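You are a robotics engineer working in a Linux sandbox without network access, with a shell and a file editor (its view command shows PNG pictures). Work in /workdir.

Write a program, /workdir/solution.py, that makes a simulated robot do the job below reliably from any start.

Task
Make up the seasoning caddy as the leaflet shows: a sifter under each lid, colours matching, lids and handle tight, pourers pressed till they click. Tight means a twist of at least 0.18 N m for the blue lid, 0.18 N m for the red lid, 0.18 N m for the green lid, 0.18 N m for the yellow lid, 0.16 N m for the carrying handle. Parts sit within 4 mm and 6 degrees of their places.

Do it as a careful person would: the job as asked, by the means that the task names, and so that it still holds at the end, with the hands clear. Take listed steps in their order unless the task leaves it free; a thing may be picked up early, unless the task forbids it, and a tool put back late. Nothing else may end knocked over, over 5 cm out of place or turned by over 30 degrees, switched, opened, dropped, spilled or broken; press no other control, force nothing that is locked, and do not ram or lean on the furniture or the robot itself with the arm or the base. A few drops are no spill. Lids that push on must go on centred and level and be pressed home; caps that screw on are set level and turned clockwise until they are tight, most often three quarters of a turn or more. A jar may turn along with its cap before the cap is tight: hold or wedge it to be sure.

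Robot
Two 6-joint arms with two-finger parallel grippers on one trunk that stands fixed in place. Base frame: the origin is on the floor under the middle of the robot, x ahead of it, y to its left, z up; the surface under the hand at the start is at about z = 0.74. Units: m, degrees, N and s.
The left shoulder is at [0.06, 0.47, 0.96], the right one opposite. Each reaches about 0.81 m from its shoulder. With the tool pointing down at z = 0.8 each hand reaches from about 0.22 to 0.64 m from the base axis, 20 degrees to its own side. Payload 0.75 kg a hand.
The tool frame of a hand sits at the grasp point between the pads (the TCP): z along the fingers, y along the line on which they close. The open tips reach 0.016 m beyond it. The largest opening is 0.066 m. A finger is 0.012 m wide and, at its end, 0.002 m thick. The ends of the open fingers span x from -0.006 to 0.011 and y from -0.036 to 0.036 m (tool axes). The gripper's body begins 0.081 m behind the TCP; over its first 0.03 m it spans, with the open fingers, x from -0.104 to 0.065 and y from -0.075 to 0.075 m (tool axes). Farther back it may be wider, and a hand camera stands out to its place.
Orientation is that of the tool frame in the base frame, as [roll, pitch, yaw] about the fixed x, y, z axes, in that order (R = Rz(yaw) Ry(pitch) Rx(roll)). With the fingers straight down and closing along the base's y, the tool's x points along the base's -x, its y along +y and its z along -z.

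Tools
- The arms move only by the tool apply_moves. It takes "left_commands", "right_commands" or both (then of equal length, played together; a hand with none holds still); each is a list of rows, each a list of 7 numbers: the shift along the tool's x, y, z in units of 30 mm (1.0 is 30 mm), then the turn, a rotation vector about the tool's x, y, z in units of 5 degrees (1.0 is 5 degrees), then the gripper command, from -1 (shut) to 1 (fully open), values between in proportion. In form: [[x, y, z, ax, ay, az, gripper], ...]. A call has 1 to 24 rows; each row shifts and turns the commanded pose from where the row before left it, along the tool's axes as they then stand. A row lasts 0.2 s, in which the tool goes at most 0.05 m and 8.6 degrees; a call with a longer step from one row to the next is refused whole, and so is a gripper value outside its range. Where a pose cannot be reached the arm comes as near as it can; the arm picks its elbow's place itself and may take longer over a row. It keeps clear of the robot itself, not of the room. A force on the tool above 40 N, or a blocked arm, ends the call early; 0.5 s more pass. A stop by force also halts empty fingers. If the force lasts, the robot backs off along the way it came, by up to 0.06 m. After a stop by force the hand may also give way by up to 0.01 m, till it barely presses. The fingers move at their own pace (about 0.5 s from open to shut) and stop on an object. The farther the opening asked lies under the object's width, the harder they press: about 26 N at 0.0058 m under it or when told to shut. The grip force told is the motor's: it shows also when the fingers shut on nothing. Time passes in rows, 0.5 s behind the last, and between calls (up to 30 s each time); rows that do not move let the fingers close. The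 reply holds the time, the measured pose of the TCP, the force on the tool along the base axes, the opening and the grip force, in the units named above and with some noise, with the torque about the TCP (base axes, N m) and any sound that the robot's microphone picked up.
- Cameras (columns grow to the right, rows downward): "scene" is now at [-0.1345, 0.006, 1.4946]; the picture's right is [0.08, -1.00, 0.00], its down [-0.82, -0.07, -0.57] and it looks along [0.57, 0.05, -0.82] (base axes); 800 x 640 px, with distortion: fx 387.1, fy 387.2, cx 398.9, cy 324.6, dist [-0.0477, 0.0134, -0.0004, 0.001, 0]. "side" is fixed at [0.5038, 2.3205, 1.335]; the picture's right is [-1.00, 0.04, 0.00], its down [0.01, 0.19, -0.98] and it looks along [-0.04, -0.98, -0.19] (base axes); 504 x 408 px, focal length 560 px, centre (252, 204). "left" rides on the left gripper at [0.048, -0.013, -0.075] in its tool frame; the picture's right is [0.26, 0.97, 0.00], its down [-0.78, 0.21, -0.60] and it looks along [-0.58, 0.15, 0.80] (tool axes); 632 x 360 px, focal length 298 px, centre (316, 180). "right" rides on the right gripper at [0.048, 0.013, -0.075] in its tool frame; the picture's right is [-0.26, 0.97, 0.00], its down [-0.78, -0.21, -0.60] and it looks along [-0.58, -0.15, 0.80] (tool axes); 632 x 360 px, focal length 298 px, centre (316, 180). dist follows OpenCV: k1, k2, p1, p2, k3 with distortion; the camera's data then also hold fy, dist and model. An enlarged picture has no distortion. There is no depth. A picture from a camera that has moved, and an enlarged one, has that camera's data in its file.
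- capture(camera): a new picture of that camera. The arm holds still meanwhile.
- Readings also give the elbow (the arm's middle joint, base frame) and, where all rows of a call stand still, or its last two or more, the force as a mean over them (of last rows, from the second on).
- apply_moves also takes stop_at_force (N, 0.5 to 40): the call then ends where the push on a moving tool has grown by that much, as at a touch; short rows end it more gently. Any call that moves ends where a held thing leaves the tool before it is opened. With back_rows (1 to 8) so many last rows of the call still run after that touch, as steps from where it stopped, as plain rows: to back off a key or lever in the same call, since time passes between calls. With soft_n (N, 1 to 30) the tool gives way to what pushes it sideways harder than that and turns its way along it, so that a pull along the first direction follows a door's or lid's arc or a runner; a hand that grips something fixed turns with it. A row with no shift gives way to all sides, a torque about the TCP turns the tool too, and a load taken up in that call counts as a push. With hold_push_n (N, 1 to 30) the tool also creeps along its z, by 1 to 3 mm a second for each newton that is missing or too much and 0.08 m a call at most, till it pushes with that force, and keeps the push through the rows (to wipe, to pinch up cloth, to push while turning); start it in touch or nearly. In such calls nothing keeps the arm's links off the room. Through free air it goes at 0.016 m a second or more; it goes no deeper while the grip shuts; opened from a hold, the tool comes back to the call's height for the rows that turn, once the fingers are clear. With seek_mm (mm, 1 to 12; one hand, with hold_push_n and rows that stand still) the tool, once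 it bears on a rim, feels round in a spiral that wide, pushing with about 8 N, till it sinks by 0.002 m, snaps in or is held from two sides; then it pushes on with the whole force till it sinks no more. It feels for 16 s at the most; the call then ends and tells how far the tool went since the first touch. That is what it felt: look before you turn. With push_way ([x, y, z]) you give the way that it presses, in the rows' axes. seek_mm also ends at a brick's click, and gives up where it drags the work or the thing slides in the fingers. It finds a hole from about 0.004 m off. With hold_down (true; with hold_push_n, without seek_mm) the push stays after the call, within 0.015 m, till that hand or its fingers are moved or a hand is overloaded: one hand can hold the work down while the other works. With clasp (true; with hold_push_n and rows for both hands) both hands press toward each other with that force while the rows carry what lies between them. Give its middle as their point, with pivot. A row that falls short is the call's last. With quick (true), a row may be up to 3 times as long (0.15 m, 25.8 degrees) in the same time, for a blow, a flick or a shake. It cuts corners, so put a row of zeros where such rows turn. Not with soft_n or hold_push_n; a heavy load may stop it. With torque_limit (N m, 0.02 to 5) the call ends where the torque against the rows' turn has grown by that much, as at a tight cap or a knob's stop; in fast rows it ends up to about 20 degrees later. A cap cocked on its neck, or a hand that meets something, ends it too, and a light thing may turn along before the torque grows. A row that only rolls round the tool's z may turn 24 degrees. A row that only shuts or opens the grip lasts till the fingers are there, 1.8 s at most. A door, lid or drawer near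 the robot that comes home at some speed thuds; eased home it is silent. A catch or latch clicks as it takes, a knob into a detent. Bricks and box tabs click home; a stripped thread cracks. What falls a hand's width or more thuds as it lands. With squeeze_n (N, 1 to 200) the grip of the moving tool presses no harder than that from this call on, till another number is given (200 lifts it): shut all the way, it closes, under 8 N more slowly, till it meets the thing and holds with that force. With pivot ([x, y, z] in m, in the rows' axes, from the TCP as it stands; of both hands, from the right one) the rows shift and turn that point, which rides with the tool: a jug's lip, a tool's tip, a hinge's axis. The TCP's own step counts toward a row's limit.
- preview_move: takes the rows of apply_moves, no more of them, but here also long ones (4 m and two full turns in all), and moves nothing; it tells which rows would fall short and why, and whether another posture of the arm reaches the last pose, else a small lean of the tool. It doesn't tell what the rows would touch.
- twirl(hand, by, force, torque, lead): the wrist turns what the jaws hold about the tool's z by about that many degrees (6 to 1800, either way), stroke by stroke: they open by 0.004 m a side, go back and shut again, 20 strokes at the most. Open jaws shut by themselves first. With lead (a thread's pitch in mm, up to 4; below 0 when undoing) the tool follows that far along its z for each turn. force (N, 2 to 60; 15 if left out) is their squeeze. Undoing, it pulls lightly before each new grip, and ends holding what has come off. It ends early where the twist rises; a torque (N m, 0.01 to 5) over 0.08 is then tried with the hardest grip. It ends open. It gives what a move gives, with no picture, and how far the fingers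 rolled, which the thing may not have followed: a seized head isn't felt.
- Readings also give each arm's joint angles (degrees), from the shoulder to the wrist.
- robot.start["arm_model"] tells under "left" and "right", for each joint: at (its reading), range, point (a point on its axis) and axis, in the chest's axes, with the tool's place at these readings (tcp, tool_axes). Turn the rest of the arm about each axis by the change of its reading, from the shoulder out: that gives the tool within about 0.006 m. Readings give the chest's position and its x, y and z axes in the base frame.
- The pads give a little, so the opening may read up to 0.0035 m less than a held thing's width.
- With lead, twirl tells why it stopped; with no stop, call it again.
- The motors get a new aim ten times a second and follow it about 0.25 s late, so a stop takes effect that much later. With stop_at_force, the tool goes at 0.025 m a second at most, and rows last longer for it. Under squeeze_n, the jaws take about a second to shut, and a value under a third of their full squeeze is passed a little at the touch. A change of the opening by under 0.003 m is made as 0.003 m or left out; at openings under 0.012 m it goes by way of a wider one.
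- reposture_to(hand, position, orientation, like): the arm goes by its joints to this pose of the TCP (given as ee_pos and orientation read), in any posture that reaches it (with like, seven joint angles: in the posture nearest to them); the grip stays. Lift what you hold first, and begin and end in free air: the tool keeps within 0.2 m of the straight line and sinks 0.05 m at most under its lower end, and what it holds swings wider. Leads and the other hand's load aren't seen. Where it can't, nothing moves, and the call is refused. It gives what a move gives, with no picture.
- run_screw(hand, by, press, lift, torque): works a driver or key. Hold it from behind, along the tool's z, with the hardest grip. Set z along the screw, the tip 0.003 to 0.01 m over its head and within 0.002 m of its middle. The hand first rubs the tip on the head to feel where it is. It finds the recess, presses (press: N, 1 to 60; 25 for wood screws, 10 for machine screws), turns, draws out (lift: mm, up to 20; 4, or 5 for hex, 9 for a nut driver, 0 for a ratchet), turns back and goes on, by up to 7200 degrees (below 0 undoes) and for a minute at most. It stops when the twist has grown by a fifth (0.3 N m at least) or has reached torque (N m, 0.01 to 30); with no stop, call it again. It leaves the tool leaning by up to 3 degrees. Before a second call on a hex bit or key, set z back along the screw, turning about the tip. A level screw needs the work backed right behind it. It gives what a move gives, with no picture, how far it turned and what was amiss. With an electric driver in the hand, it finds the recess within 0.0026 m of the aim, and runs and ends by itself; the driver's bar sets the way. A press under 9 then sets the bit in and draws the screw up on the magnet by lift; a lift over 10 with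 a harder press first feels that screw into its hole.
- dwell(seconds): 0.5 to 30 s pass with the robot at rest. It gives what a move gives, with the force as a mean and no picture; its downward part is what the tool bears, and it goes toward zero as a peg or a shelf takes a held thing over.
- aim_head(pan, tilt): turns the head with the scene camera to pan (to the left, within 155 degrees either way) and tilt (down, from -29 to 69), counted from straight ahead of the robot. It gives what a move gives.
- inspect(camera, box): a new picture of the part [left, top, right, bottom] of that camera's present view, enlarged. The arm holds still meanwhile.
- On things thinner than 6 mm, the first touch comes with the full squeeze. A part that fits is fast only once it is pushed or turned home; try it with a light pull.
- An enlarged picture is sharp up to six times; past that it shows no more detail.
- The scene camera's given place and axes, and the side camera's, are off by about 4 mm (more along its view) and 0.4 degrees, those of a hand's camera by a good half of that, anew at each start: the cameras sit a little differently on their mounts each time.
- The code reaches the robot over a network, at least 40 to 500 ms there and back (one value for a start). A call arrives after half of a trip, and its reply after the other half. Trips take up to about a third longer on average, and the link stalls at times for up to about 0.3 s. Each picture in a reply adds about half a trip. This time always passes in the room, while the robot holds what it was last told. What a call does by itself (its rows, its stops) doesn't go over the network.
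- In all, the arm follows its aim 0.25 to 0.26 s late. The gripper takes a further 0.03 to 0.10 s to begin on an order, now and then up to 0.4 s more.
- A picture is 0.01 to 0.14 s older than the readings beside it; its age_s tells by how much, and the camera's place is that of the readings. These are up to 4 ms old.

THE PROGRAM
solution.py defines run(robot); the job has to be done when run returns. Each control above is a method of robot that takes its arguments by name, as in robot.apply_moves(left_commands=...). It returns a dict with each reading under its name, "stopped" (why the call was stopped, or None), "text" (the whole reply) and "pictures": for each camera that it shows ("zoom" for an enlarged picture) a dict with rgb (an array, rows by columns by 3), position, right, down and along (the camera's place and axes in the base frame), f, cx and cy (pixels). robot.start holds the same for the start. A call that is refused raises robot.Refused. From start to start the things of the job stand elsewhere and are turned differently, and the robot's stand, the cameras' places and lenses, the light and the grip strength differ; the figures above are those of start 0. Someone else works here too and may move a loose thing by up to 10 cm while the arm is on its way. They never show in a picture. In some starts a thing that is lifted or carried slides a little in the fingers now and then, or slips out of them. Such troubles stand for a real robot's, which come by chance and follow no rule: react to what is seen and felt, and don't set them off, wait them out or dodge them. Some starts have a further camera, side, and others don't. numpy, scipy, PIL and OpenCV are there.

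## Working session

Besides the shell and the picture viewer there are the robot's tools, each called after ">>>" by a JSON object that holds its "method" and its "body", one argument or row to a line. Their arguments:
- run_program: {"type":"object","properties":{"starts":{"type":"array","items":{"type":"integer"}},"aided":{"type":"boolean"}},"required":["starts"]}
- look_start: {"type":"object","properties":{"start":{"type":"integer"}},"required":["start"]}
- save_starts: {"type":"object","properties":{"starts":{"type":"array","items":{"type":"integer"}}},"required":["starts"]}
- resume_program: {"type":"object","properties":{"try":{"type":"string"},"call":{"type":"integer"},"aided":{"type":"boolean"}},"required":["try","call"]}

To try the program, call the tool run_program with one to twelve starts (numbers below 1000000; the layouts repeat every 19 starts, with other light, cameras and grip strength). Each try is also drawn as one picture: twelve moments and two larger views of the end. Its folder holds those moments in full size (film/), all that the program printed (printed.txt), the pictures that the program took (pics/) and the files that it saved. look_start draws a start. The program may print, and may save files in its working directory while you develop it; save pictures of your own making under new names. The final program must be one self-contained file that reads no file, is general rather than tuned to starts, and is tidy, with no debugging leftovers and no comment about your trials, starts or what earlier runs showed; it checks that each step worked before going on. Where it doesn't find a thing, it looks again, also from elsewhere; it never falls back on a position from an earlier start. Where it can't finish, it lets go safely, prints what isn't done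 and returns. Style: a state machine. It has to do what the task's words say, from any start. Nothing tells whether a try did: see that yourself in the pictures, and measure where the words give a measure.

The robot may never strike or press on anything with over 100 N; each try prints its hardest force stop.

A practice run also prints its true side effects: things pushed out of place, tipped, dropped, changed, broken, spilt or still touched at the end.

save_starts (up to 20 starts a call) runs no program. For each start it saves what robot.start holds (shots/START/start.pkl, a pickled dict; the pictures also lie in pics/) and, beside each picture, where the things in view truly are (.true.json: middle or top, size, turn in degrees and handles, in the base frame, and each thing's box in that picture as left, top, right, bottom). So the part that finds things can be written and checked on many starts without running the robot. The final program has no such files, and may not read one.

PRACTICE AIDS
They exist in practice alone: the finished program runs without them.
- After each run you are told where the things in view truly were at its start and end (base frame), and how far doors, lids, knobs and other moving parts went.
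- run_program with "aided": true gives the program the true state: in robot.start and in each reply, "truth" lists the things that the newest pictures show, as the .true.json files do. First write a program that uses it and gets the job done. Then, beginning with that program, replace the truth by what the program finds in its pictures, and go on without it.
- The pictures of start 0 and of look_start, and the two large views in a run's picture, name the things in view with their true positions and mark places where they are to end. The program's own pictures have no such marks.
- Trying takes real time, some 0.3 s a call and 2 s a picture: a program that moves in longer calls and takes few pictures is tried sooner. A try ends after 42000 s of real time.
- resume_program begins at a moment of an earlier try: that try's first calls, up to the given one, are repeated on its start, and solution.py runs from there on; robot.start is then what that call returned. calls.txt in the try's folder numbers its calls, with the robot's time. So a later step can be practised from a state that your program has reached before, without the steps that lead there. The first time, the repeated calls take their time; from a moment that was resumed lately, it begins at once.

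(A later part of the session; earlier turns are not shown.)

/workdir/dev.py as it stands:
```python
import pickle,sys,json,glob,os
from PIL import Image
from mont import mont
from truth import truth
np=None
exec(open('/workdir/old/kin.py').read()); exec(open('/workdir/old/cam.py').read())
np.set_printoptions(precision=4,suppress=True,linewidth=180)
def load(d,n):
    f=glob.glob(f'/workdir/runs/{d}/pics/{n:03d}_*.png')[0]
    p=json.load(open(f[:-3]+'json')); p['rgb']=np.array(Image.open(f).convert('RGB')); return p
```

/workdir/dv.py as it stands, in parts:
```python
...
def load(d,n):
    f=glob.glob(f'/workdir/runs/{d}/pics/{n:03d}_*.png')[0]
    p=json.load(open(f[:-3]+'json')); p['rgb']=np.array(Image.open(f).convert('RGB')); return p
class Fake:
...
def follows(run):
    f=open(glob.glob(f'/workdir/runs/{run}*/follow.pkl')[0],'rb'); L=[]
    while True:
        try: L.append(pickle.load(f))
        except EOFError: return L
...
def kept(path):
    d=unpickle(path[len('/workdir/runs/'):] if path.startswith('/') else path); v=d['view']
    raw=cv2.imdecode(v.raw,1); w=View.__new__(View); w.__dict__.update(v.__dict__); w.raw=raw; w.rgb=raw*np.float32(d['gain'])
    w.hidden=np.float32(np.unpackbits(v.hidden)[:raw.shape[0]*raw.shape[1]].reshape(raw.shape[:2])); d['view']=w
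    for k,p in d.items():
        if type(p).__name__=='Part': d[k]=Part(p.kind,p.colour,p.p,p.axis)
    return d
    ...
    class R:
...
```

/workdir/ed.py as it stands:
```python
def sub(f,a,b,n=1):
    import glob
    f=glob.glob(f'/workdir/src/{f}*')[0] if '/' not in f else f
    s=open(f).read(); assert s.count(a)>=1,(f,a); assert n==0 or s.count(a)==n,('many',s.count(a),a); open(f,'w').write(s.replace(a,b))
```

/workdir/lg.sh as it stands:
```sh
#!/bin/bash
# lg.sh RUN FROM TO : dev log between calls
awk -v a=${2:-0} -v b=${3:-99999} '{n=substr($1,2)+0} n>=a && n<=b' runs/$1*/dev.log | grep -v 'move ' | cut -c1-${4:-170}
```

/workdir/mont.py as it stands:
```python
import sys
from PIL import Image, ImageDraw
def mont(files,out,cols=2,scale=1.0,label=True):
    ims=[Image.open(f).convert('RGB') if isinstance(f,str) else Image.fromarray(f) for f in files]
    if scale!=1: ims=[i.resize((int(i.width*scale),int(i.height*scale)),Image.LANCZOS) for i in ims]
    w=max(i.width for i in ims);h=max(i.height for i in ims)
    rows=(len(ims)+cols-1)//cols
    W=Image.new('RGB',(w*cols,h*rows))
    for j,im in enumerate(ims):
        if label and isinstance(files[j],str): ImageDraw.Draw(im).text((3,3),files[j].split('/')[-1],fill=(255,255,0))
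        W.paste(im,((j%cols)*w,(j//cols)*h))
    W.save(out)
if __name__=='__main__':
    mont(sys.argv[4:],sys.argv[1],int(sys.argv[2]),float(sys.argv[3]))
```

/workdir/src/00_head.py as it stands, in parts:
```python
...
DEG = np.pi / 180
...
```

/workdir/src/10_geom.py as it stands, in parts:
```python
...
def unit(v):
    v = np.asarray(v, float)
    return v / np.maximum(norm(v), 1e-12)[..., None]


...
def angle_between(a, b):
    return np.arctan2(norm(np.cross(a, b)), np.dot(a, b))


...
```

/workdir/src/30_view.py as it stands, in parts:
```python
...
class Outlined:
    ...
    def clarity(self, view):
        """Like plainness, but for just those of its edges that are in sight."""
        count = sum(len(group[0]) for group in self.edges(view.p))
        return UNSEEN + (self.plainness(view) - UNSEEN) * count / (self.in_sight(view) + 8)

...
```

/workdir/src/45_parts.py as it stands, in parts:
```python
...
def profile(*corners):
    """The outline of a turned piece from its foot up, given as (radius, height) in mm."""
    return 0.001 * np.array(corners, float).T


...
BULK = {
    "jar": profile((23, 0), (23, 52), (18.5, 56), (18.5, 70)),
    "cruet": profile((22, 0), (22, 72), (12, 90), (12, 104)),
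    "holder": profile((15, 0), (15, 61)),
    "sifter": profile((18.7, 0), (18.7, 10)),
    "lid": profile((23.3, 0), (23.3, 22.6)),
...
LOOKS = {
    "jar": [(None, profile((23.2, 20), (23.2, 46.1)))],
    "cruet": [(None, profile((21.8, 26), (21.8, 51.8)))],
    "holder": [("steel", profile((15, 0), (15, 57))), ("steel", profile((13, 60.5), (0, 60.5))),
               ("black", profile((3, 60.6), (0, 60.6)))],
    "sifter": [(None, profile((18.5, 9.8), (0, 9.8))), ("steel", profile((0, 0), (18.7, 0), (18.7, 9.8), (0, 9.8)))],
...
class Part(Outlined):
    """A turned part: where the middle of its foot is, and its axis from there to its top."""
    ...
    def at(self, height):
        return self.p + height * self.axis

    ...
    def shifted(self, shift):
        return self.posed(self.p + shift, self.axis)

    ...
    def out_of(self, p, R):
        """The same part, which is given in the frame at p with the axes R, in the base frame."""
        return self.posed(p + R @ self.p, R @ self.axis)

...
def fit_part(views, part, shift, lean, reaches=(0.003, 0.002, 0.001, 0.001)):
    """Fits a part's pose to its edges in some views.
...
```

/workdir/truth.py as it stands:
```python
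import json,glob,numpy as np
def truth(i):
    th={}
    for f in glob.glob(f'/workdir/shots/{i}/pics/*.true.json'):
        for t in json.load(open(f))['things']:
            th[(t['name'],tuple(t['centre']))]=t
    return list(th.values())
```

View /workdir/tmp/a.png

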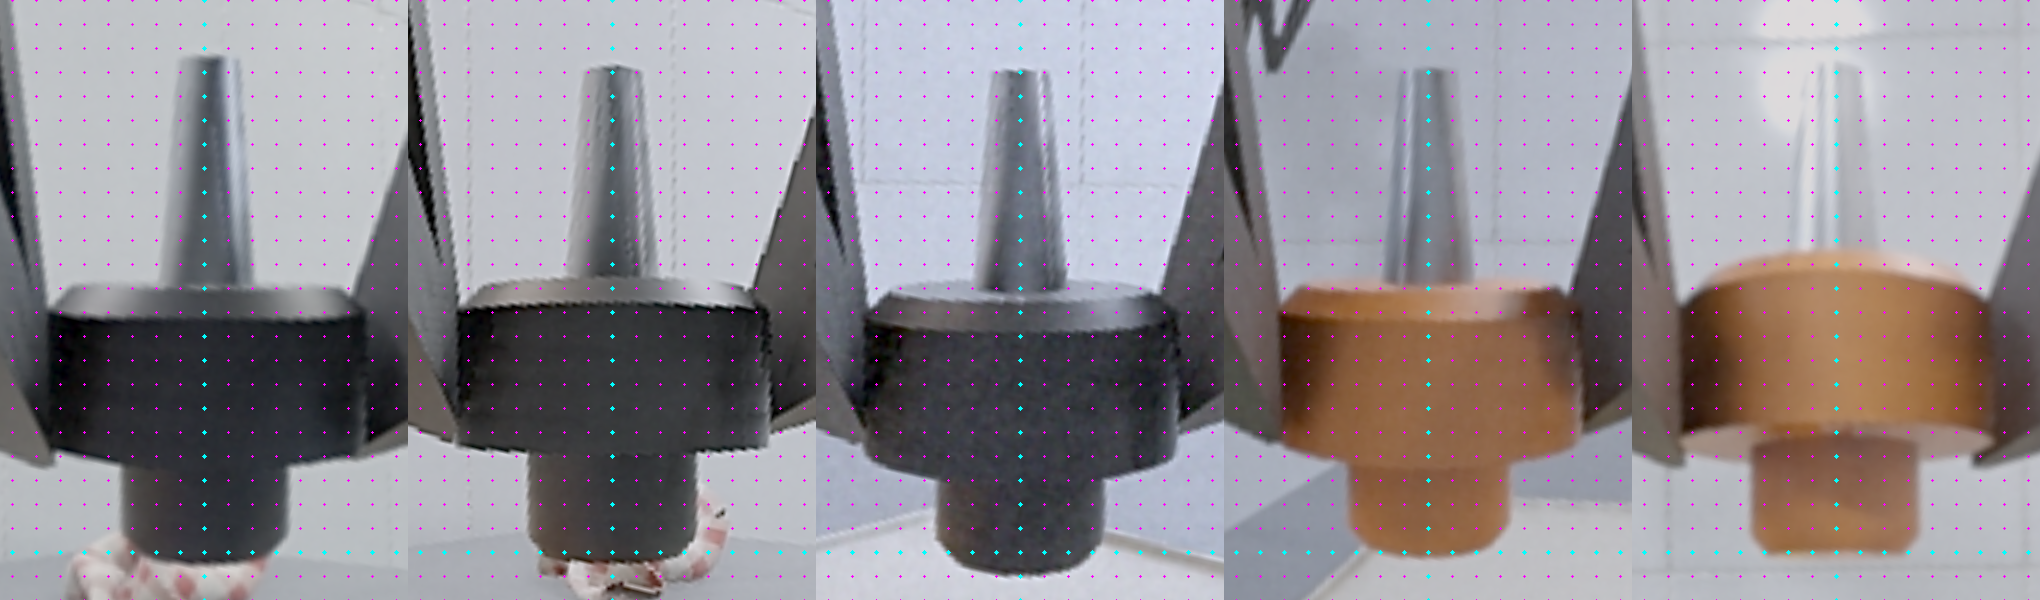

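```bash
cd /workdir && cat > t53.py <<'E'
from dv import *
L=pickle.load(open('tmp/pourer_loads.pkl','rb'))
first={}
for f,c,a in L: first.setdefault((f.split('/')[0],c,a),[]).append(f)
D=[(k,kept(fs[0])['held'],[kept(f) for f in fs[:2]]) for k,fs in first.items()]
body=[(0,0),(5.5,0),(7,1.5),(7,9),(13,9)]
variants={
 'old':(BULK['pourer'],LOOKS['pourer']),
 'dims':(profile((7,0),(7,8.9),(13,9),(13,20),(11,22),(4,22.1),(2.5,40)),
   [(None,profile(*body,(13,20),(11,22),(0,22))),('steel',profile((4,22),(2.5,40),(0,40))),('steel',profile((13,20),(11,22),(0,22))),('steel',profile(*body[:4]))]),
 'notop':(profile((7,0),(7,8.9),(13,9),(13,20),(11,22),(4,22.1),(2.5,40)),
   [(None,profile(*body,(13,20))),('steel',profile((4,22),(2.5,40),(0,40))),('steel',profile((13,20),(11,22),(0,22))),('steel',profile(*body[:4]))]),
}
for name in sys.argv[1:]:
    BULK['pourer'],LOOKS['pourer']=variants[name]; print(name)
    for k,held,ds in D:
        rows=[]
        for d in ds:
            v=d['view']; p,R=d['pose']; last=Part(held.kind,held.colour,held.p,held.axis).out_of(p,R); ray=unit(last.middle-v.p); side=np.eye(3)-np.outer(ray,ray)
            row=[]
            for s in (-6,-4,-2,0,2,4,6,8,10):
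                fit=max((fit_part([v],last.shifted(ray*s*1e-3+last.axis*t),side*0.0015,R*DEG,(0.002,0.001,0.001))[0] for t in(-.001,.001)),key=lambda f:f.clarity(v))
                row.append(fit.clarity(v))
            rows.append(row)
        print('  ',k[0][-2:],k[1][0],k[2],' '.join('%2.0f'%(100*x) for x in np.mean(rows,0)),' best',[int(np.argmax(r)*2-6) for r in rows])
E
python3 t53.py old dims notop
```

```text
old
   50 b 45 55 66 75 71 68 65 60 57 50  best [-2, -2]
   50 o 45 55 62 64 62 59 49 44 40 37  best [-2, -2]
   52 b 45 54 59 74 73 69 70 67 64 58  best [-2, -2]
   52 o 75 49 58 61 67 68 69 62 55 59  best [4, 4]
   66 b 45 59 68 75 73 71 70 62 57 48  best [-2, 0]
   66 o 55 54 62 57 61 65 64 62 62 57  best [4, 2]
   44 b 65 66 68 72 72 76 77 80 84 82  best [8, 8]
   44 b 75 64 71 76 83 82 78 76 56 57  best [0, 0]
   44 o 30 48 55 65 63 62 61 56 51 46  best [-2, -2]
   45 b 55 61 65 77 72 74 75 74 70 64  best [-2, -2]
   45 o 45 49 54 59 62 61 60 55 53 53  best [0, 0]
   51 b 65 65 68 71 74 75 75 75 78 75  best [8, 8]
   51 b 90 56 64 85 83 81 81 66 63 59  best [-2, -2]
   51 o 30 52 61 68 67 67 65 58 49 46  best [-2, -2]
   61 b 45 45 51 51 47 46 45 45 41 40  best [-2, -4]
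   61 o 30 52 61 72 70 66 64 59 49 47  best [-2, -2]
dims
   50 b 45 63 67 74 74 75 72 64 60 61  best [2, 2]
   50 o 45 57 68 71 69 66 58 47 42 37  best [-2, -2]
   52 b 45 58 64 73 76 75 77 69 63 61  best [4, 4]
   52 o 75 48 56 59 63 66 68 63 59 57  best [4, 4]
   66 b 45 59 67 76 76 75 73 64 61 51  best [-2, 0]
   66 o 55 48 64 58 63 72 75 72 71 68  best [4, 4]
   44 b 65 63 69 77 78 77 77 76 78 83  best [10, 10]
   44 b 75 66 82 83 90 88 87 87 64 60  best [0, 0]
   44 o 30 47 56 64 65 67 65 61 55 53  best [2, 2]
   45 b 55 58 72 78 80 82 84 82 71 73  best [4, 4]
   45 o 45 52 58 62 67 68 67 61 58 57  best [2, 2]
   51 b 65 54 66 80 82 82 80 79 78 83  best [10, 10]
   51 b 90 57 69 84 85 82 75 64 62 55  best [0, -2]
   51 o 30 54 57 69 71 72 70 61 56 53  best [4, 2]
   61 b 45 47 54 55 52 52 54 53 44 44  best [-4, -2]
   61 o 30 45 58 70 71 70 68 64 58 53  best [0, 0]
notop
   50 b 45 72 75 83 82 83 82 70 65 64  best [2, 2]
   50 o 45 64 72 75 74 70 67 49 44 42  best [-2, -2]
   52 b 45 65 71 80 84 83 83 76 71 68  best [0, 0]
   52 o 75 54 59 64 66 68 66 57 53 53  best [2, 2]
   66 b 45 66 75 84 84 83 80 71 68 55  best [-2, 0]
   66 o 55 56 59 67 72 74 74 68 68 67  best [2, 2]
   44 b 65 60 80 85 87 87 85 75 68 73  best [0, 2]
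   44 b 75 67 84 83 90 84 78 76 65 60  best [0, 0]
   44 o 30 59 61 65 65 67 69 67 63 59  best [4, 4]
   45 b 55 66 80 87 86 86 87 84 73 74  best [-2, -2]
   45 o 45 58 65 68 72 72 73 66 64 61  best [4, 4]
   51 b 65 60 71 88 89 89 88 87 85 74  best [0, 0]
   51 b 90 56 76 84 85 83 71 64 63 56  best [0, 0]
   51 o 30 61 62 68 70 71 71 66 64 57  best [4, 2]
   61 b 45 49 59 59 57 58 57 52 46 47  best [-4, 2]
   61 o 30 57 63 70 69 69 68 68 66 61  best [-2, 0]
```

```bash
cd /workdir && cat >> t53.py <<'E'
if not sys.argv[1:]:
  for name in ('old','notop'):
    BULK['pourer'],LOOKS['pourer']=variants[name]; print(name)
    for k,fs in first.items():
        held=kept(fs[0])['held']; row=[]
        for f in fs[:3]:
            d=kept(f); v=d['view']; p,R=d['pose']; last=Part(held.kind,held.colour,held.p,held.axis).out_of(p,R); ray=unit(last.middle-v.p)
            fit=fit_part([v],last,R*[.01,.0007,.01],R*3*DEG,(0.002,0.002,0.001,0.001,.001))[0]
            dd=fit.at(.016)-last.at(.016); across=np.cross(last.axis,R[:,1])
            row.append('%5.1f %5.1f %5.1f (%.1f) foot %4.1f |'%(dd@last.axis*1e3,dd@across*1e3,dd@R[:,1]*1e3,angle_between(fit.axis,last.axis)/DEG,(fit.p-last.p)@across*1e3))
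        print('  ',k[0][-2:],k[1][0],k[2],*row)
E
python3 t53.py; cat t30.py t34.py
```

```text
old
   50 b 45   0.3   0.1  -0.0 (0.2) foot  0.0 |   0.3   0.1  -0.0 (0.2) foot  0.0 |
   50 o 45  -0.9   1.8  -0.1 (0.4) foot  1.8 |  -0.9   1.8  -0.1 (0.4) foot  1.8 |
   52 b 45  -0.4  -0.9   0.3 (0.1) foot -0.9 |  -0.5  -0.9   0.3 (0.3) foot -1.0 |
   52 o 75  -0.1  -0.8   0.6 (0.8) foot -1.0 |  -0.1  -0.8   0.5 (0.5) foot -0.8 |
   66 b 45  -0.2   0.3   0.1 (0.5) foot  0.3 |  -0.2   0.2   0.1 (0.4) foot  0.3 |
   66 o 55  -0.4  -5.2   0.5 (0.9) foot -5.0 |  -0.5  -5.5   0.5 (1.3) foot -5.2 |
   44 b 65   0.7  -0.0  -0.0 (0.4) foot -0.1 |   0.7  -0.0  -0.0 (0.3) foot -0.1 |   0.7  -0.0  -0.0 (0.3) foot -0.1 |
   44 b 75   0.4  -0.5   0.1 (3.9) foot  0.6 |   0.5  -0.4   0.1 (3.8) foot  0.6 |   0.4  -0.4  -0.0 (4.0) foot  0.7 |
   44 o 30  -0.3  -0.4  -0.1 (0.5) foot -0.5 |  -0.4  -0.5  -0.1 (0.5) foot -0.6 |  -0.3  -0.4  -0.2 (0.4) foot -0.5 |
   45 b 55  -0.0  -0.1  -0.0 (0.5) foot -0.2 |  -0.0  -0.1   0.0 (0.6) foot -0.2 |  -0.0   0.1  -0.0 (0.5) foot  0.1 |
   45 o 45  -0.1  -0.8   0.1 (0.1) foot -0.8 |  -0.1  -0.7   0.0 (0.2) foot -0.7 |  -0.1  -0.7  -0.0 (0.1) foot -0.7 |
   51 b 65   0.7   0.6   0.8 (6.3) foot -1.1 |   0.7   0.7   0.8 (6.3) foot -1.0 |   0.7   0.9   0.8 (6.4) foot -0.9 |
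   51 b 90   0.1   0.5   0.7 (0.9) foot  0.4 |   0.1   0.5   0.7 (0.8) foot  0.4 |   0.0   0.6   0.7 (0.7) foot  0.5 |
   51 o 30   0.4   0.3   0.7 (1.0) foot  0.0 |   0.5   0.4   0.7 (0.9) foot  0.1 |   0.4   0.3   0.7 (1.0) foot  0.0 |
   61 b 45   0.6   0.1   0.1 (0.3) foot  0.0 |   0.5  -0.1   0.1 (0.2) foot -0.1 |   0.5  -0.0  -0.1 (0.1) foot -0.1 |
   61 o 30   0.9  -0.8  -0.0 (0.7) foot -1.0 |   0.9  -0.8  -0.1 (0.8) foot -1.1 |   0.9  -0.8  -0.1 (1.0) foot -1.1 |
notop
   50 b 45   0.2   0.2  -0.1 (0.4) foot  0.4 |   0.2   0.2  -0.1 (0.5) foot  0.3 |
   50 o 45  -1.0   2.0  -0.2 (0.5) foot  2.1 |  -1.0   2.0  -0.2 (0.4) foot  2.2 |
   52 b 45  -0.5  -0.8   0.3 (0.6) foot -0.6 |  -0.5  -0.8   0.3 (0.7) foot -0.6 |
   52 o 75  -0.1  -0.8   0.4 (0.5) foot -1.0 |  -0.2  -0.9   0.4 (0.2) foot -1.0 |
   66 b 45  -0.4   0.2   0.1 (1.1) foot  0.5 |  -0.3   0.4   0.2 (1.0) foot  0.6 |
   66 o 55   0.1  -2.9   0.1 (1.1) foot -3.2 |   0.1  -2.9   0.1 (1.1) foot -3.2 |
   44 b 65   0.5  -0.1   0.0 (0.4) foot -0.0 |   0.5  -0.1   0.0 (0.4) foot -0.0 |   0.6  -0.2   0.0 (0.4) foot -0.1 |
   44 b 75   0.4  -0.4  -0.0 (4.1) foot  0.7 |   0.4  -0.3  -0.0 (3.9) foot  0.8 |   0.4  -0.3  -0.1 (4.0) foot  0.8 |
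   44 o 30  -0.5  -0.6  -0.1 (0.4) foot -0.5 |  -0.6  -0.7  -0.1 (0.3) foot -0.6 |  -0.6  -0.6  -0.1 (0.2) foot -0.6 |
   45 b 55  -0.1  -0.1  -0.0 (0.4) foot -0.0 |  -0.1  -0.1  -0.0 (0.3) foot -0.0 |  -0.1   0.1  -0.0 (0.4) foot  0.1 |
   45 o 45  -0.2  -0.6   0.0 (0.7) foot -0.4 |  -0.2  -0.6   0.0 (0.8) foot -0.4 |  -0.2  -0.6  -0.0 (0.5) foot -0.5 |
   51 b 65   0.7   0.8   0.8 (6.3) foot -0.9 |   0.6   0.9   0.8 (6.3) foot -0.8 |   0.6   1.0   0.8 (6.2) foot -0.7 |
   51 b 90  -0.1   0.8   0.7 (0.3) foot  0.7 |  -0.1   0.7   0.7 (0.3) foot  0.7 |  -0.3   1.0   0.7 (0.4) foot  1.0 |
   51 o 30   0.1  -0.1   0.7 (0.3) foot -0.1 |   0.4   0.3   0.7 (0.3) foot  0.2 |   0.2  -0.0   0.7 (0.5) foot -0.2 |
   61 b 45   0.6   0.3   0.1 (0.4) foot  0.4 |   0.5   0.4  -0.1 (0.5) foot  0.5 |   0.5   0.3  -0.1 (0.6) foot  0.4 |
   61 o 30   0.8  -1.0   0.0 (0.2) foot -1.0 |   0.7  -1.0  -0.1 (0.3) foot -1.1 |   0.8  -0.9  -0.1 (0.5) foot -1.0 |
from dv import *
for i in eval(sys.argv[1]):
    vs,cad,T,sh=views_of(i); w,hs=world_of(i); old=w.loose; w.loose=[]; e=Eye(None); t0=time.time()
    e.beside=lambda y: vs['left' if y>cad.p[1] else 'right']; e.middle=lambda y: vs['middle']
    e.survey(w,SIDES); s=''; low={}
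    for p in w.loose:
        o=min([o for o in old if (o.kind,o.colour)==(p.kind,p.colour)],key=lambda o:norm(o.middle-p.middle))
        d=norm(o.middle-p.middle)*1e3; a=angle_between(o.axis,p.axis)/DEG
        v=vs['left' if p.p[1]>cad.p[1] else 'right']; pl=p.match(v.without(w.before(p,v.p))); low[p.kind]=min(low.get(p.kind,1),pl)
        if (d>2 or a>6) and p.kind!="pourer": s+=' %s %.0fmm %.0fdeg %.2f;'%(p,d,a,pl)
    t1=time.time()-t0; pickle.dump([(p.kind,p.colour,p.p,p.axis) for p in w.loose],open("tmp/loose%d.pkl"%i,"wb"))
    # false matches: with everything hidden, look for each kind again
    fp={}
    for k in ('left','right','middle'):
        v=vs[k].without(w.loose); v.hide(cad.place(box(*zip(-Caddy.HALF, Caddy.HALF), (TABLE - TOP, 0), 1)), 2); v.hide(w.leaflet.edges(v.p)[0][0],3); v.hide(np.vstack([w.edge.place(box((0, 0), (-1, 1), (0, 0), 0.1)),box((0, PLATE_FRONT), (-1, 1), (TABLE, PLATE_TOP), 0.1)]), 2)
        c=w.trays[k].p if k!='middle' else np.array([.47,cad.p[1]]); fl=w.floor(level_grid(c[:2]-.25,c[:2]+.25,TABLE,.003).reshape(-1,3)); fl=fl[cad.outside(fl)>.005]
        for o in w.loose: fl=fl[~o.holds(fl+.008*UP,BULK[o.kind],.008)]
        for p in [Part('sifter','white'),Part('holder','steel'),Part('pourer','black'),Part('cruet','black'),Part('handle','wood'),Part('lid','green')]:
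            f=find_resting(v,p,fl); fp[p.kind]=max(fp.get(p.kind,0),f.match(v) if f else 0)
    print(i,'missing',[str(m) for m in w.missing],s,'| low',' '.join('%s %.2f'%(k[:2],x) for k,x in low.items()),'| false',' '.join('%s %.2f'%(k[:2],x) for k,x in fp.items()),'%.0fs'%t1,flush=True)
from dv import *
out=pickle.load(open('tmp/worlds.pkl','rb')); ims=[]
for i in range(19):
    out[i]['loose']=pickle.load(open('tmp/loose%d.pkl'%i,'rb')); vs,cad,T,sh=views_of(i); v=vs['left']
    for q in [Part(*p) for p in out[i]['loose'] if p[0]=='pourer']:
        im=overlay(v,q,size=160,reach=2,half=int(v.scale(q.p)*.028)); cv2.putText(im,'%d %.2f tip %.0f'%(i,q.match(v),np.arcsin(q.axis[2])/DEG),(2,12),0,.42,(255,255,0),1); ims.append(im)
pickle.dump(out,open('tmp/worlds.pkl','wb')); sheet(ims,cols=10)
```

```bash
cd /workdir && python3 - <<'E'
from ed import sub
sub('45','''    "pourer": profile((6.8, 0), (6.8, 10.1), (12.9, 10.2), (12.9, 20), (10.9, 22), (3.7, 22.1), (2.4, 39.9)),''','''    "pourer": profile((7, 0), (7, 8.9), (13, 9), (13, 20), (11, 22), (4, 22.1), (2.5, 40)),''')
sub('45','''    "pourer": [(None, profile((0, 0), (6, 0), (6.8, 1.5), (6.8, 10.2), (12.9, 10.2), (12.9, 20), (10.9, 22), (0, 22))),
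               ("steel", profile((3.7, 22), (2.4, 39.9), (0, 39.9))), ("steel", profile((12.9, 20), (10.9, 22), (0, 22))),
               ("steel", profile((0, 0), (6, 0), (6.8, 1.5), (6.8, 10.2)))],''','''    "pourer": [(None, profile((0, 0), (5.5, 0), (7, 1.5), (7, 9), (13, 9), (13, 20))),
               ("steel", profile((4, 22), (2.5, 40), (0, 40))), ("steel", profile((13, 20), (11, 22), (0, 22))),
               ("steel", profile((0, 0), (5.5, 0), (7, 1.5), (7, 9)))],''')
E
grep -n "mark" src/*.py | grep -v "marked\|Marks"; cat src/70_eye.py; cp tmp/worlds.pkl tmp/worlds_old.pkl; (python3 t30.py "range(0,10)" > tmp/s1.txt 2>&1 &); python3 t30.py "range(10,19)" > tmp/s2.txt 2>&1; sleep 30; cat tmp/s1.txt tmp/s2.txt | cut -c1-220
```

```text
src/45_parts.py:60:    def mark(self):
src/45_parts.py:83:        """The same part turned upright about its mark."""
src/45_parts.py:84:        return self.posed(self.mark, UP, norm(self.mark - self.p))
src/45_parts.py:210:        poses = [start] if start.upright else [start.turned(rot_z(turn), norm(start.mark - start.p)) for turn in turns]
src/70_eye.py:50:        found = likeliest(view, [found, find_resting(view, part, world.floor_round(part.mark, 0.018))])
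src/80_job.py:107:        view = self.hover(stance, top.mark, clearance(top, stance))
src/80_job.py:222:        view = self.hover(stance, part.mark, clearance(part, stance))
src/80_job.py:272:        self.world.fit(part.posed(at_height(seated.mark, self.target().p[2])), site)
src/80_job.py:329:                self.world.align(site, found.mark)


# ---------------------------------------------------------------- the scene camera

WORK_AREA = np.array([0.47, 0.07])
SIDES = {"left": 1, "right": -1}
USUAL_SIDE = {"jar": "left", "cruet": "left", "pourer": "left", "holder": "left",
              "sifter": "right", "lid": "right", "handle": "right"}


def turned(kind, x, y, degrees):
    return [kind(x, y, angle * DEG) for angle in degrees]


def fit_caddy(world, view, covering=(), reaches=(0.004, 0.002, 0.001)):
    """The caddy fitted to a view, starting from where it was; None if it is not there."""
    caddy, share = fit_board(view.without([*world.parts(), *covering]), world.caddy, reaches)
    return caddy if share > 0.65 else None


def follow_caddy(world, view, covering=()):
    """Brings the caddy's pose up to date from a view, if that shows enough of it. False if it is not made out."""
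    last = world.caddy
    if last.in_sight(view.without([*world.parts(), *covering])) < 50:
        return True
    found = fit_caddy(world, view, covering)
    if found is None:
        world.caddy = search_caddy(view.without(covering), last.p, 0.13, last.yaw + np.arange(-60, 61, 2) * DEG)[0]
        found = fit_caddy(world, view, covering, (0.008, 0.006, 0.004, 0.002, 0.001))
    world.caddy = found or last
    return found is not None


def follow_stack(world, view, site):
    """Brings the place of the parts at a site up to date, as far as a view shows one of them."""
    for k in range(len(world.stack(site))):
        part, *above = world.stack(site)[k:]
        clear = view.without([*above, *world.before(part, view.p)])
        found = fit_part([clear], part, np.diag([0.001, 0.001, 0.0005]), np.zeros((3, 3)))[0]
        if found.match(clear) > 0.45:
            world.align(site, found.p)


def refind(world, view, part, reach):
    """A resting part as a view shows it, within reach of where it was; None if it is not there."""
    view = view.without(world.before(part, view.p))
    found = refine_resting(view, part, reach, np.arange(-3, 4) * (2 if part.kind == "handle" else 10) * DEG)
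    if part.kind == "pourer":
        # From one side a standing pourer looks much like a lying one, so each view judges that anew.
        found = likeliest(view, [found, find_resting(view, part, world.floor_round(part.mark, 0.018))])
    return found if found.plainness(view) > PLAIN else None


def find_missing(world, view, parts, around, reach):
    """Looks for these missing parts on the floor round a point, and notes those that the view shows."""
    view = view.without(world.parts())
    view.hide(world.caddy.place(box(*zip(-Caddy.HALF, Caddy.HALF), (TABLE - TOP, 0), 1)), 2)
    view.hide(world.leaflet.edges(view.p)[0][0], 3)
    view.hide(np.vstack([world.edge.place(box((0, 0), (-1, 1), (0, 0), 0.1)),
                         box((0, PLATE_FRONT), (-1, 1), (TABLE, PLATE_TOP), 0.1)]), 2)
    floor = world.floor_round(around, reach)
    floor = floor[(world.caddy.outside(floor) > 0.005) & (world.edge.local(floor)[:, 0] > -0.01)]
    for part in parts:
        for other in world.loose:
            floor = floor[~other.holds(floor + 0.008 * UP, BULK[other.kind], 0.008)]
        fits = [find_resting(view, part, floor)]
        if part.kind == "handle":
            fits.append(fit_part([view], part.posed(world.sleeve().p), 0.003 * np.eye(3), np.diag([2, 2, 0]) * DEG,
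                                 (0.005, 0.003, 0.002, 0.001))[0])
        found = likeliest(view, fits)
        if found and found.match(view) > SURE[part.kind]:
            found.hide_in(view)
            world.loose.append(found)


class Eye:
    """The scene camera, set right by its first view of the caddy."""

    def __init__(self, robot):
        self.robot = robot
        self.wide = self.pose = self.gain = None

    def tile(self, xs, ys, zs=(TABLE, TABLE)):
        """An enlarged view of a box."""
        pixels = self.wide.project(box(xs, ys, zs, 1))
        frame = [*np.maximum(pixels.min(0), 0), *np.minimum(pixels.max(0), self.wide.size)]
        picture = self.robot.inspect(camera="scene", box=[float(v) for v in frame])["pictures"]["zoom"]
        return View(picture, self.pose, self.gain)

    def middle(self, y):
        return self.tile((0.2, 0.76), (y - 0.22, y + 0.22))

    def beside(self, y):
        return self.tile((0.25, 0.7), (y - 0.21, y + 0.21), (TABLE, TABLE + 0.06))

    def find_caddy(self):
        for pan in (8, -10, 26):
            self.robot.aim_head(pan=pan, tilt=50)
            picture = self.robot.capture(camera="scene")["pictures"]["scene"]
            self.pose, self.wide = None, View(picture, gain=ROOM_GREY / np.median(picture["rgb"].reshape(-1, 3), 0))
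            caddy = search_caddy(self.wide, WORK_AREA, 0.25, np.arange(0, 360, 3) * DEG)[0]
            self.gain = BAMBOO / caddy.colour(self.wide)
            view = self.middle(caddy.p[1])
            caddy = fit_board(view, caddy, (0.008, 0.006, 0.004, 0.002))[0]
            view, _, share = register(view, caddy)
            if share > 0.7:
                self.pose = view.p, view.R
                self.wide = View(picture, self.pose, self.gain)
                return caddy
        raise Trouble("the caddy is nowhere to be seen")

    def first_survey(self):
        """Finds the caddy, the trays, the leaflet and the table's edge."""
        world = World(self.find_caddy())
        for side, sign in SIDES.items():
            y = world.caddy.p[1] + 0.31 * sign
            view = self.beside(y)
            world.trays[side] = fit_board(view, search(view, turned(Tray, 0.48, y, range(-8, 9, 2)), 0.09, 0.005, 2)[0])[0]
        x, y = np.mean([tray.p[:2] for tray in world.trays.values()], 0)
        leaflet = search(self.wide, turned(Leaflet, x + 0.2, y, range(-12, 13, 2)), (0.12, 0.15), 0.007)[0]
        world.leaflet = fit_board(self.wide, leaflet, (0.008, 0.005))[0]
        world.edge = search(self.wide, turned(TableEdge, x - 0.22, y, np.arange(-3, 3.1, 0.5)), (0.06, 0), 0.003)[0]
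        return world

    def survey(self, world, sides):
        """Brings the caddy and the loose parts on these sides of it up to date."""
        y = np.mean([tray.p[1] for tray in world.trays.values()])
        areas = {side: (self.beside(world.trays[side].p[1]), world.trays[side].p) for side in sides}
        areas["middle"] = self.middle(y), np.array([WORK_AREA[0], y])
        if not follow_caddy(world, areas["middle"][0]):
            raise Trouble("the caddy is not made out")
        for part in sorted(world.loose, key=lambda part: part.p[0]):
            view, centre = min(areas.values(), key=lambda area: abs(area[1][1] - part.p[1]))
            if abs(centre[1] - part.p[1]) < 0.21:
                world.loose.remove(part)
                hidden = part.in_sight(view.without(world.before(part, view.p))) < 0.5 * part.in_sight(view)
                found = part if hidden else refind(world, view, part, 0.006)
                world.loose += [found] if found else []
        for usual in (True, False):
            for side, (view, centre) in areas.items():
                parts = [part for part in world.missing if (USUAL_SIDE[part.kind] == side) == usual]
                find_missing(world, view, sorted(parts, key=lambda part: list(USUAL_SIDE).index(part.kind)), centre, 0.25)
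0 missing []  black cruet 3mm 0deg 0.80; orange cruet 2mm 0deg 0.73; | low ja 0.73 cr 0.73 po 0.83 ho 0.83 si 0.86 li 0.83 ha 0.81 | false si 0.62 ho 0.52 po 0.59 cr 0.40 ha 0.00 li 0.00 15s
1 missing []  black cruet 3mm 0deg 0.81; orange cruet 3mm 0deg 0.76; | low ja 0.76 cr 0.76 po 0.79 ho 0.79 si 0.88 li 0.82 ha 0.76 | false si 0.59 ho 0.52 po 0.62 cr 0.26 ha 0.00 li 0.00 13s
2 missing []  black cruet 3mm 0deg 0.82; orange cruet 2mm 0deg 0.72; | low ja 0.77 cr 0.72 po 0.83 ho 0.77 si 0.90 li 0.84 ha 0.79 | false si 0.56 ho 0.60 po 0.61 cr 0.29 ha 0.00 li 0.00 15s
3 missing []  black cruet 3mm 0deg 0.74; orange cruet 3mm 0deg 0.78; | low ja 0.64 cr 0.74 po 0.80 ho 0.86 si 0.79 li 0.83 ha 0.84 | false si 0.54 ho 0.46 po 0.60 cr 0.32 ha 0.00 li 0.00 15s
4 missing []  black cruet 3mm 0deg 0.81; orange cruet 2mm 0deg 0.76; | low ja 0.68 cr 0.76 po 0.78 ho 0.80 si 0.82 li 0.82 ha 0.91 | false si 0.54 ho 0.49 po 0.55 cr 0.47 ha 0.00 li 0.00 15s
5 missing []  black cruet 3mm 0deg 0.77; orange cruet 2mm 0deg 0.70; | low ja 0.75 cr 0.70 po 0.77 ho 0.78 si 0.89 li 0.83 ha 0.61 | false si 0.60 ho 0.51 po 0.58 cr 0.43 ha 0.00 li 0.00 14s
6 missing []  black cruet 3mm 0deg 0.83; orange cruet 2mm 0deg 0.68; | low ja 0.74 cr 0.68 po 0.81 ho 0.81 si 0.90 li 0.82 ha 0.73 | false si 0.58 ho 0.45 po 0.60 cr 0.36 ha 0.00 li 0.00 21s
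7 missing []  black cruet 3mm 0deg 0.78; orange cruet 3mm 0deg 0.75; | low ja 0.76 cr 0.75 po 0.86 ho 0.70 si 0.88 li 0.85 ha 0.72 | false si 0.56 ho 0.49 po 0.60 cr 0.50 ha 0.00 li 0.00 16s
8 missing []  black cruet 3mm 0deg 0.84; orange cruet 3mm 0deg 0.80; | low ja 0.74 cr 0.80 po 0.80 ho 0.74 si 0.86 li 0.79 ha 0.89 | false si 0.59 ho 0.52 po 0.58 cr 0.37 ha 0.00 li 0.00 15s
10 missing []  black cruet 3mm 0deg 0.84; orange cruet 3mm 0deg 0.76; | low ja 0.78 cr 0.76 po 0.80 ho 0.80 si 0.87 li 0.82 ha 0.76 | false si 0.58 ho 0.51 po 0.58 cr 0.36 ha 0.00 li 0.00 15s
11 missing []  black cruet 3mm 0deg 0.81; orange cruet 3mm 0deg 0.76; | low ja 0.76 cr 0.76 po 0.82 ho 0.79 si 0.90 li 0.83 ha 0.86 | false si 0.57 ho 0.56 po 0.62 cr 0.29 ha 0.00 li 0.00 13s
12 missing []  black cruet 3mm 0deg 0.83; orange cruet 3mm 0deg 0.77; | low ja 0.75 cr 0.77 po 0.81 ho 0.72 si 0.88 li 0.76 ha 0.83 | false si 0.53 ho 0.40 po 0.59 cr 0.39 ha 0.00 li 0.00 15s
13 missing []  black cruet 3mm 0deg 0.81; orange cruet 3mm 0deg 0.75; | low ja 0.76 cr 0.75 po 0.80 ho 0.85 si 0.87 li 0.82 ha 0.77 | false si 0.55 ho 0.54 po 0.62 cr 0.27 ha 0.00 li 0.00 15s
14 missing []  black cruet 3mm 0deg 0.81; orange cruet 2mm 0deg 0.67; | low ja 0.75 cr 0.67 po 0.81 ho 0.81 si 0.89 li 0.82 ha 0.89 | false si 0.49 ho 0.40 po 0.59 cr 0.40 ha 0.00 li 0.00 16s
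15 missing []  black cruet 3mm 0deg 0.84; orange cruet 3mm 0deg 0.77; | low ja 0.68 cr 0.77 po 0.68 ho 0.87 si 0.87 li 0.81 ha 0.72 | false si 0.54 ho 0.47 po 0.58 cr 0.36 ha 0.00 li 0.00 16s
16 missing []  black cruet 3mm 0deg 0.83; orange cruet 3mm 0deg 0.78; | low ja 0.76 cr 0.78 po 0.81 ho 0.74 si 0.88 li 0.84 ha 0.80 | false si 0.60 ho 0.43 po 0.62 cr 0.37 ha 0.00 li 0.00 15s
17 missing []  black cruet 3mm 0deg 0.80; orange cruet 3mm 0deg 0.79; | low ja 0.73 cr 0.79 po 0.83 ho 0.83 si 0.83 li 0.84 ha 0.75 | false si 0.61 ho 0.48 po 0.58 cr 0.39 ha 0.00 li 0.00 16s
18 missing []  black cruet 3mm 0deg 0.77; orange cruet 3mm 0deg 0.78; | low ja 0.76 cr 0.77 po 0.75 ho 0.83 si 0.88 li 0.80 ha 0.83 | false si 0.54 ho 0.55 po 0.59 cr 0.41 ha 0.00 li 0.00 15s
```

```bash
cd /workdir && sleep 20; tail -1 tmp/s1.txt | cut -c1-200; python3 t34.py
```

```text
9 missing []  black cruet 3mm 0deg 0.78; orange cruet 3mm 0deg 0.79; | low ja 0.74 cr 0.78 po 0.84 ho 0.82 si 0.86 li 0.83 ha 0.80 | false si 0.59 ho 0.47 po 0.59 cr 0.38 ha 0.00 li 0.00 15s
```

View /workdir/tmp/a.png

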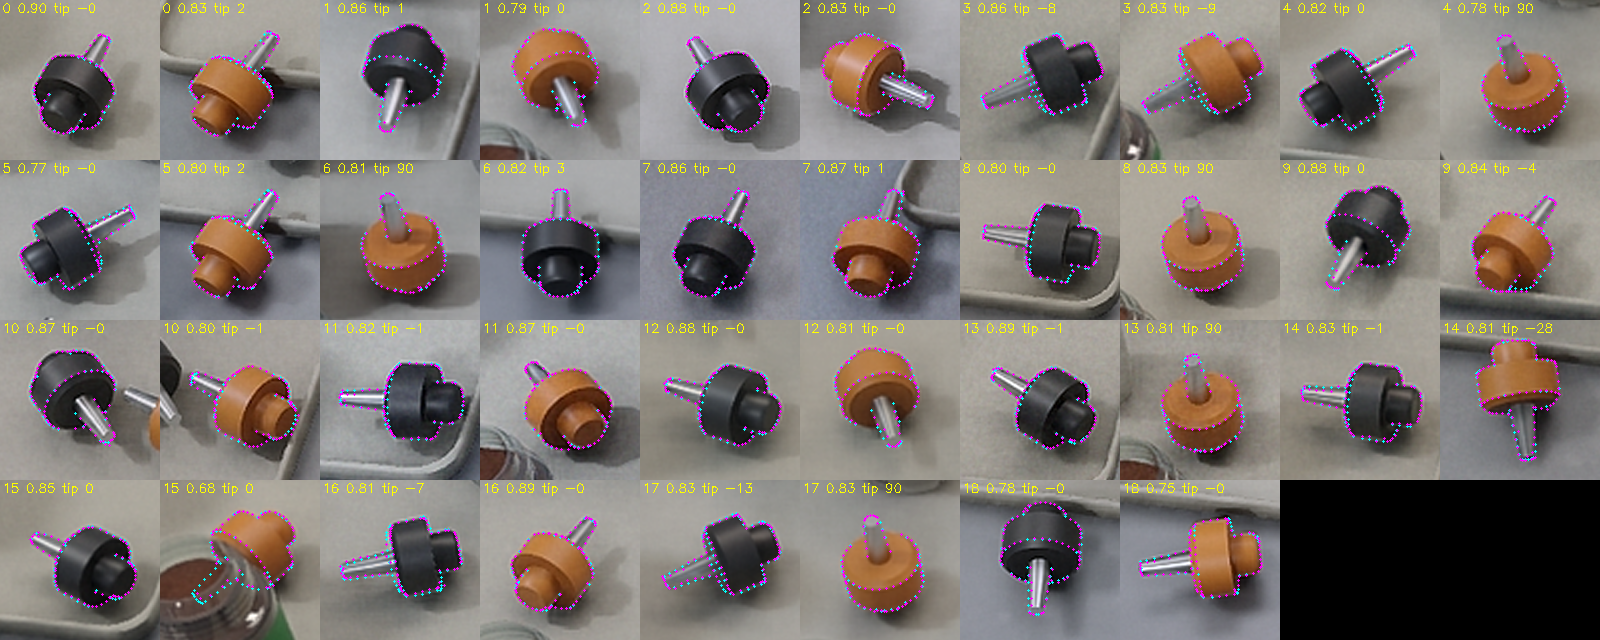

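```bash
cd /workdir && ./lg.sh 046_start44 1000 1100 230; python3 - <<'E'
from dv import *
for r in ('046_start44','046_start45','046_start51','046_start61'):
    F=[x for x in follows(r) if x['held'] is None and not x['free'] and x['n']>800]
    seq=[]
    for x in F:
        f=-np.array(x['force'],float)[2]
        seq.append('%d:%.0f>%.0f%s'%(x['n'],f,x['F'][2],'!' if x['stop'] else ''))
    print(r,' '.join(s for s in seq if ':9>' not in s and ':4>' not in s and ':13>' not in s)[:900])
E
grep -h snap runs/046_*/dev.log runs/045_*/dev.log | cut -c1-200
```

```text
[1001 1906s]   load black pourer shift [-0.05  0.1   0.08] axis [-0.15 -0.32  0.76] clar 0.74 w 24.3 ang 75  True
[1005 1911s]   seated black pourer l75 [ 1.32 -1.54 -0.52] [0.44 0.49] plain 0.66 
[1005 1911s] checkpoint press black pourer
[1008 1918s]   seated black pourer l0 [-0.62  0.15  0.4 ] [ 0.3  -0.22] plain 0.85 
[1018 1928s] TEXT ['heard: snap']
[1022 1932s]   seated black pourer l0 [-0.9   0.38 -0.74] [ 0.14 -0.09] plain 0.81 
[1027 1940s]   caddy scene True [-0.31 -0.23 -0.06] [433.42  83.54  -1.27]
[1027 1940s] checkpoint fetch orange pourer
[1029 1950s]   refind orange pourer [-0.45 -0.32 -0.08] turn 0 plain 0.82 
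[1034 1959s] checkpoint place orange pourer
[1036 1963s]   load orange pourer shift [-0.2  -0.04  0.48] axis [ 0.21 -0.27 -0.12] clar 0.63 w 24.6 ang 30  True
[1036 1963s]       stack moved [0. 0.]
[1038 1965s]   load orange pourer shift [-0.22  0.07  0.43] axis [ 0.09 -0.06 -0.05] clar 0.63 w 24.6 ang 30  True
[1038 1965s]       stack moved [0. 0.]
[1042 1969s]   load orange pourer shift [ 0.12 -0.18 -0.33] axis [ 0.05  0.28 -0.03] clar 0.63 w 24.6 ang 30  True
[1046 1974s]   seated orange pourer l30 [-0.52 -0.16 -0.2 ] [-0.35  0.25] plain 0.77 
[1046 1974s] checkpoint press orange pourer
[1048 1977s]   seated orange pourer l10 [-0.19  0.38  0.14] [ 0.42 -0.29] plain 0.77 
[1057 1987s] TEXT ['heard: snap', 'stopped in row 1 (left hand): the force on the tool passed its limit at 40 N (the readings are from after the stop); the commanded pose is now the measured one']
[1057 1987s] TROUBLE press orange pourer the left hand was stopped: stopped in row 1 (left hand): the force on the tool passed its limit at 40 N (the readings are from after the stop); the commanded pose is now the measured one
[1057 1987s] checkpoint recover orange pourer
[1058 1988s]     ease Fz -0.8 twists []
[1067 2002s]   caddy scene True [-0.01 -0.   -0.01] [433.41  83.54  -1.28]
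[1070 2011s]   seated orange pourer l30 [ 0.07 -0.25 -1.16] [-0.51  0.03] plain 0.79 
[1070 2011s] checkpoint press orange pourer
[1072 2016s]   seated orange pourer l10 [ 0.66  0.91 -1.1 ] [ 0.27 -0.42] plain 0.77 
[1081 2026s] TEXT ['stopped in row 1 (left hand): the force on the tool passed its limit at 40 N (the readings are from after the stop); the commanded pose is now the measured one']
[1081 2026s] TROUBLE press orange pourer the left hand was stopped: stopped in row 1 (left hand): the force on the tool passed its limit at 40 N (the readings are from after the stop); the commanded pose is now the measured one
[1081 2026s] checkpoint recover orange pourer
[1082 2027s]     ease Fz -0.8 twists []
[1091 2040s]   caddy scene True [-0.01  0.02  0.01] [433.4   83.56  -1.27]
[1094 2049s]   seated orange pourer l30 [ 0.18  0.11 -1.27] [-0.22  0.21] plain 0.79 
[1094 2049s] checkpoint press orange pourer
[1096 2052s]   seated orange pourer l10 [-0.37 -0.12 -0.94] [0.47 0.  ] plain 0.78 
046_start44 814:-0>2 823:-0>-2 829:-0>2 1014:-0>3 1015:6>4 1016:12>11 1017:16>18 1018:20>23 1019:-0>-5 1052:-0>7 1053:6>6 1054:12>16 1055:16>21 1056:20>26 1057:24>-1! 1059:-0>2 1076:-0>3 1077:6>7 1078:12>19 1079:16>24 1080:20>29 1081:24>-1! 1083:-0>1 1100:-0>4 1101:6>2 1102:12>17 1103:16>25 1104:20>29 1105:24>0! 1107:-0>3 1128:-0>2 1129:6>13 1130:12>18 1131:16>23 1132:20>33 1133:24>35 1134:27>1! 1136:-0>1 1154:-0>2 1155:6>9 1156:12>16 1157:16>24 1158:20>28 1159:24>34 1160:27>-1! 1162:-0>3 1179:-0>1 1180:6>5 1181:12>21 1182:16>23 1183:20>33 1184:24>36 1185:27>1! 1187:-0>2
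046_start45 847:-0>4 848:6>5 849:12>14 850:16>19 851:20>22 852:24>29 853:-0>-5 888:-0>4 889:6>6 890:12>18 891:16>21 892:20>29 893:-0>-5 984:-0>-1 1007:-0>0 1030:-0>-0 1053:-0>-2 1066:-0>1
046_start51 939:-0>3 940:6>10 941:12>22 942:16>19 943:-0>-5 976:-0>4 977:6>12 978:12>17 979:-0>-5 1063:-0>0 1086:-0>-2 1109:-0>-1 1133:-0>1 1147:-0>-0
046_start61 804:-0>3 838:-0>-0 845:-0>-2 851:-0>3 939:-0>4 940:6>7 941:12>14 942:16>20 943:20>25 944:-0>-4 980:-0>0 981:6>12 982:12>19 983:-0>-4 1093:-0>-1 1117:-0>0 1143:-0>2 1167:-0>-0 1180:-0>0
[1018 1928s] TEXT ['heard: snap']
[1057 1987s] TEXT ['heard: snap', 'stopped in row 1 (left hand): the force on the tool passed its limit at 40 N (the readings are from after the stop); the commanded pose is now the measured one']
[852 1630s] TEXT ['heard: snap']
[892 1691s] TEXT ['heard: snap']
[942 1593s] TEXT ['heard: snap']
[978 1642s] TEXT ['heard: snap']
[943 1868s] TEXT ['heard: snap']
[982 1928s] TEXT ['heard: snap']
[874 1817s] TEXT ['heard: snap']
[913 1890s] TEXT ['heard: snap']
[979 1994s] TEXT ['heard: snap']
[1020 2071s] TEXT ['heard: snap']
[873 1776s] TEXT ['heard: snap']
[915 1848s] TEXT ['heard: snap']
```

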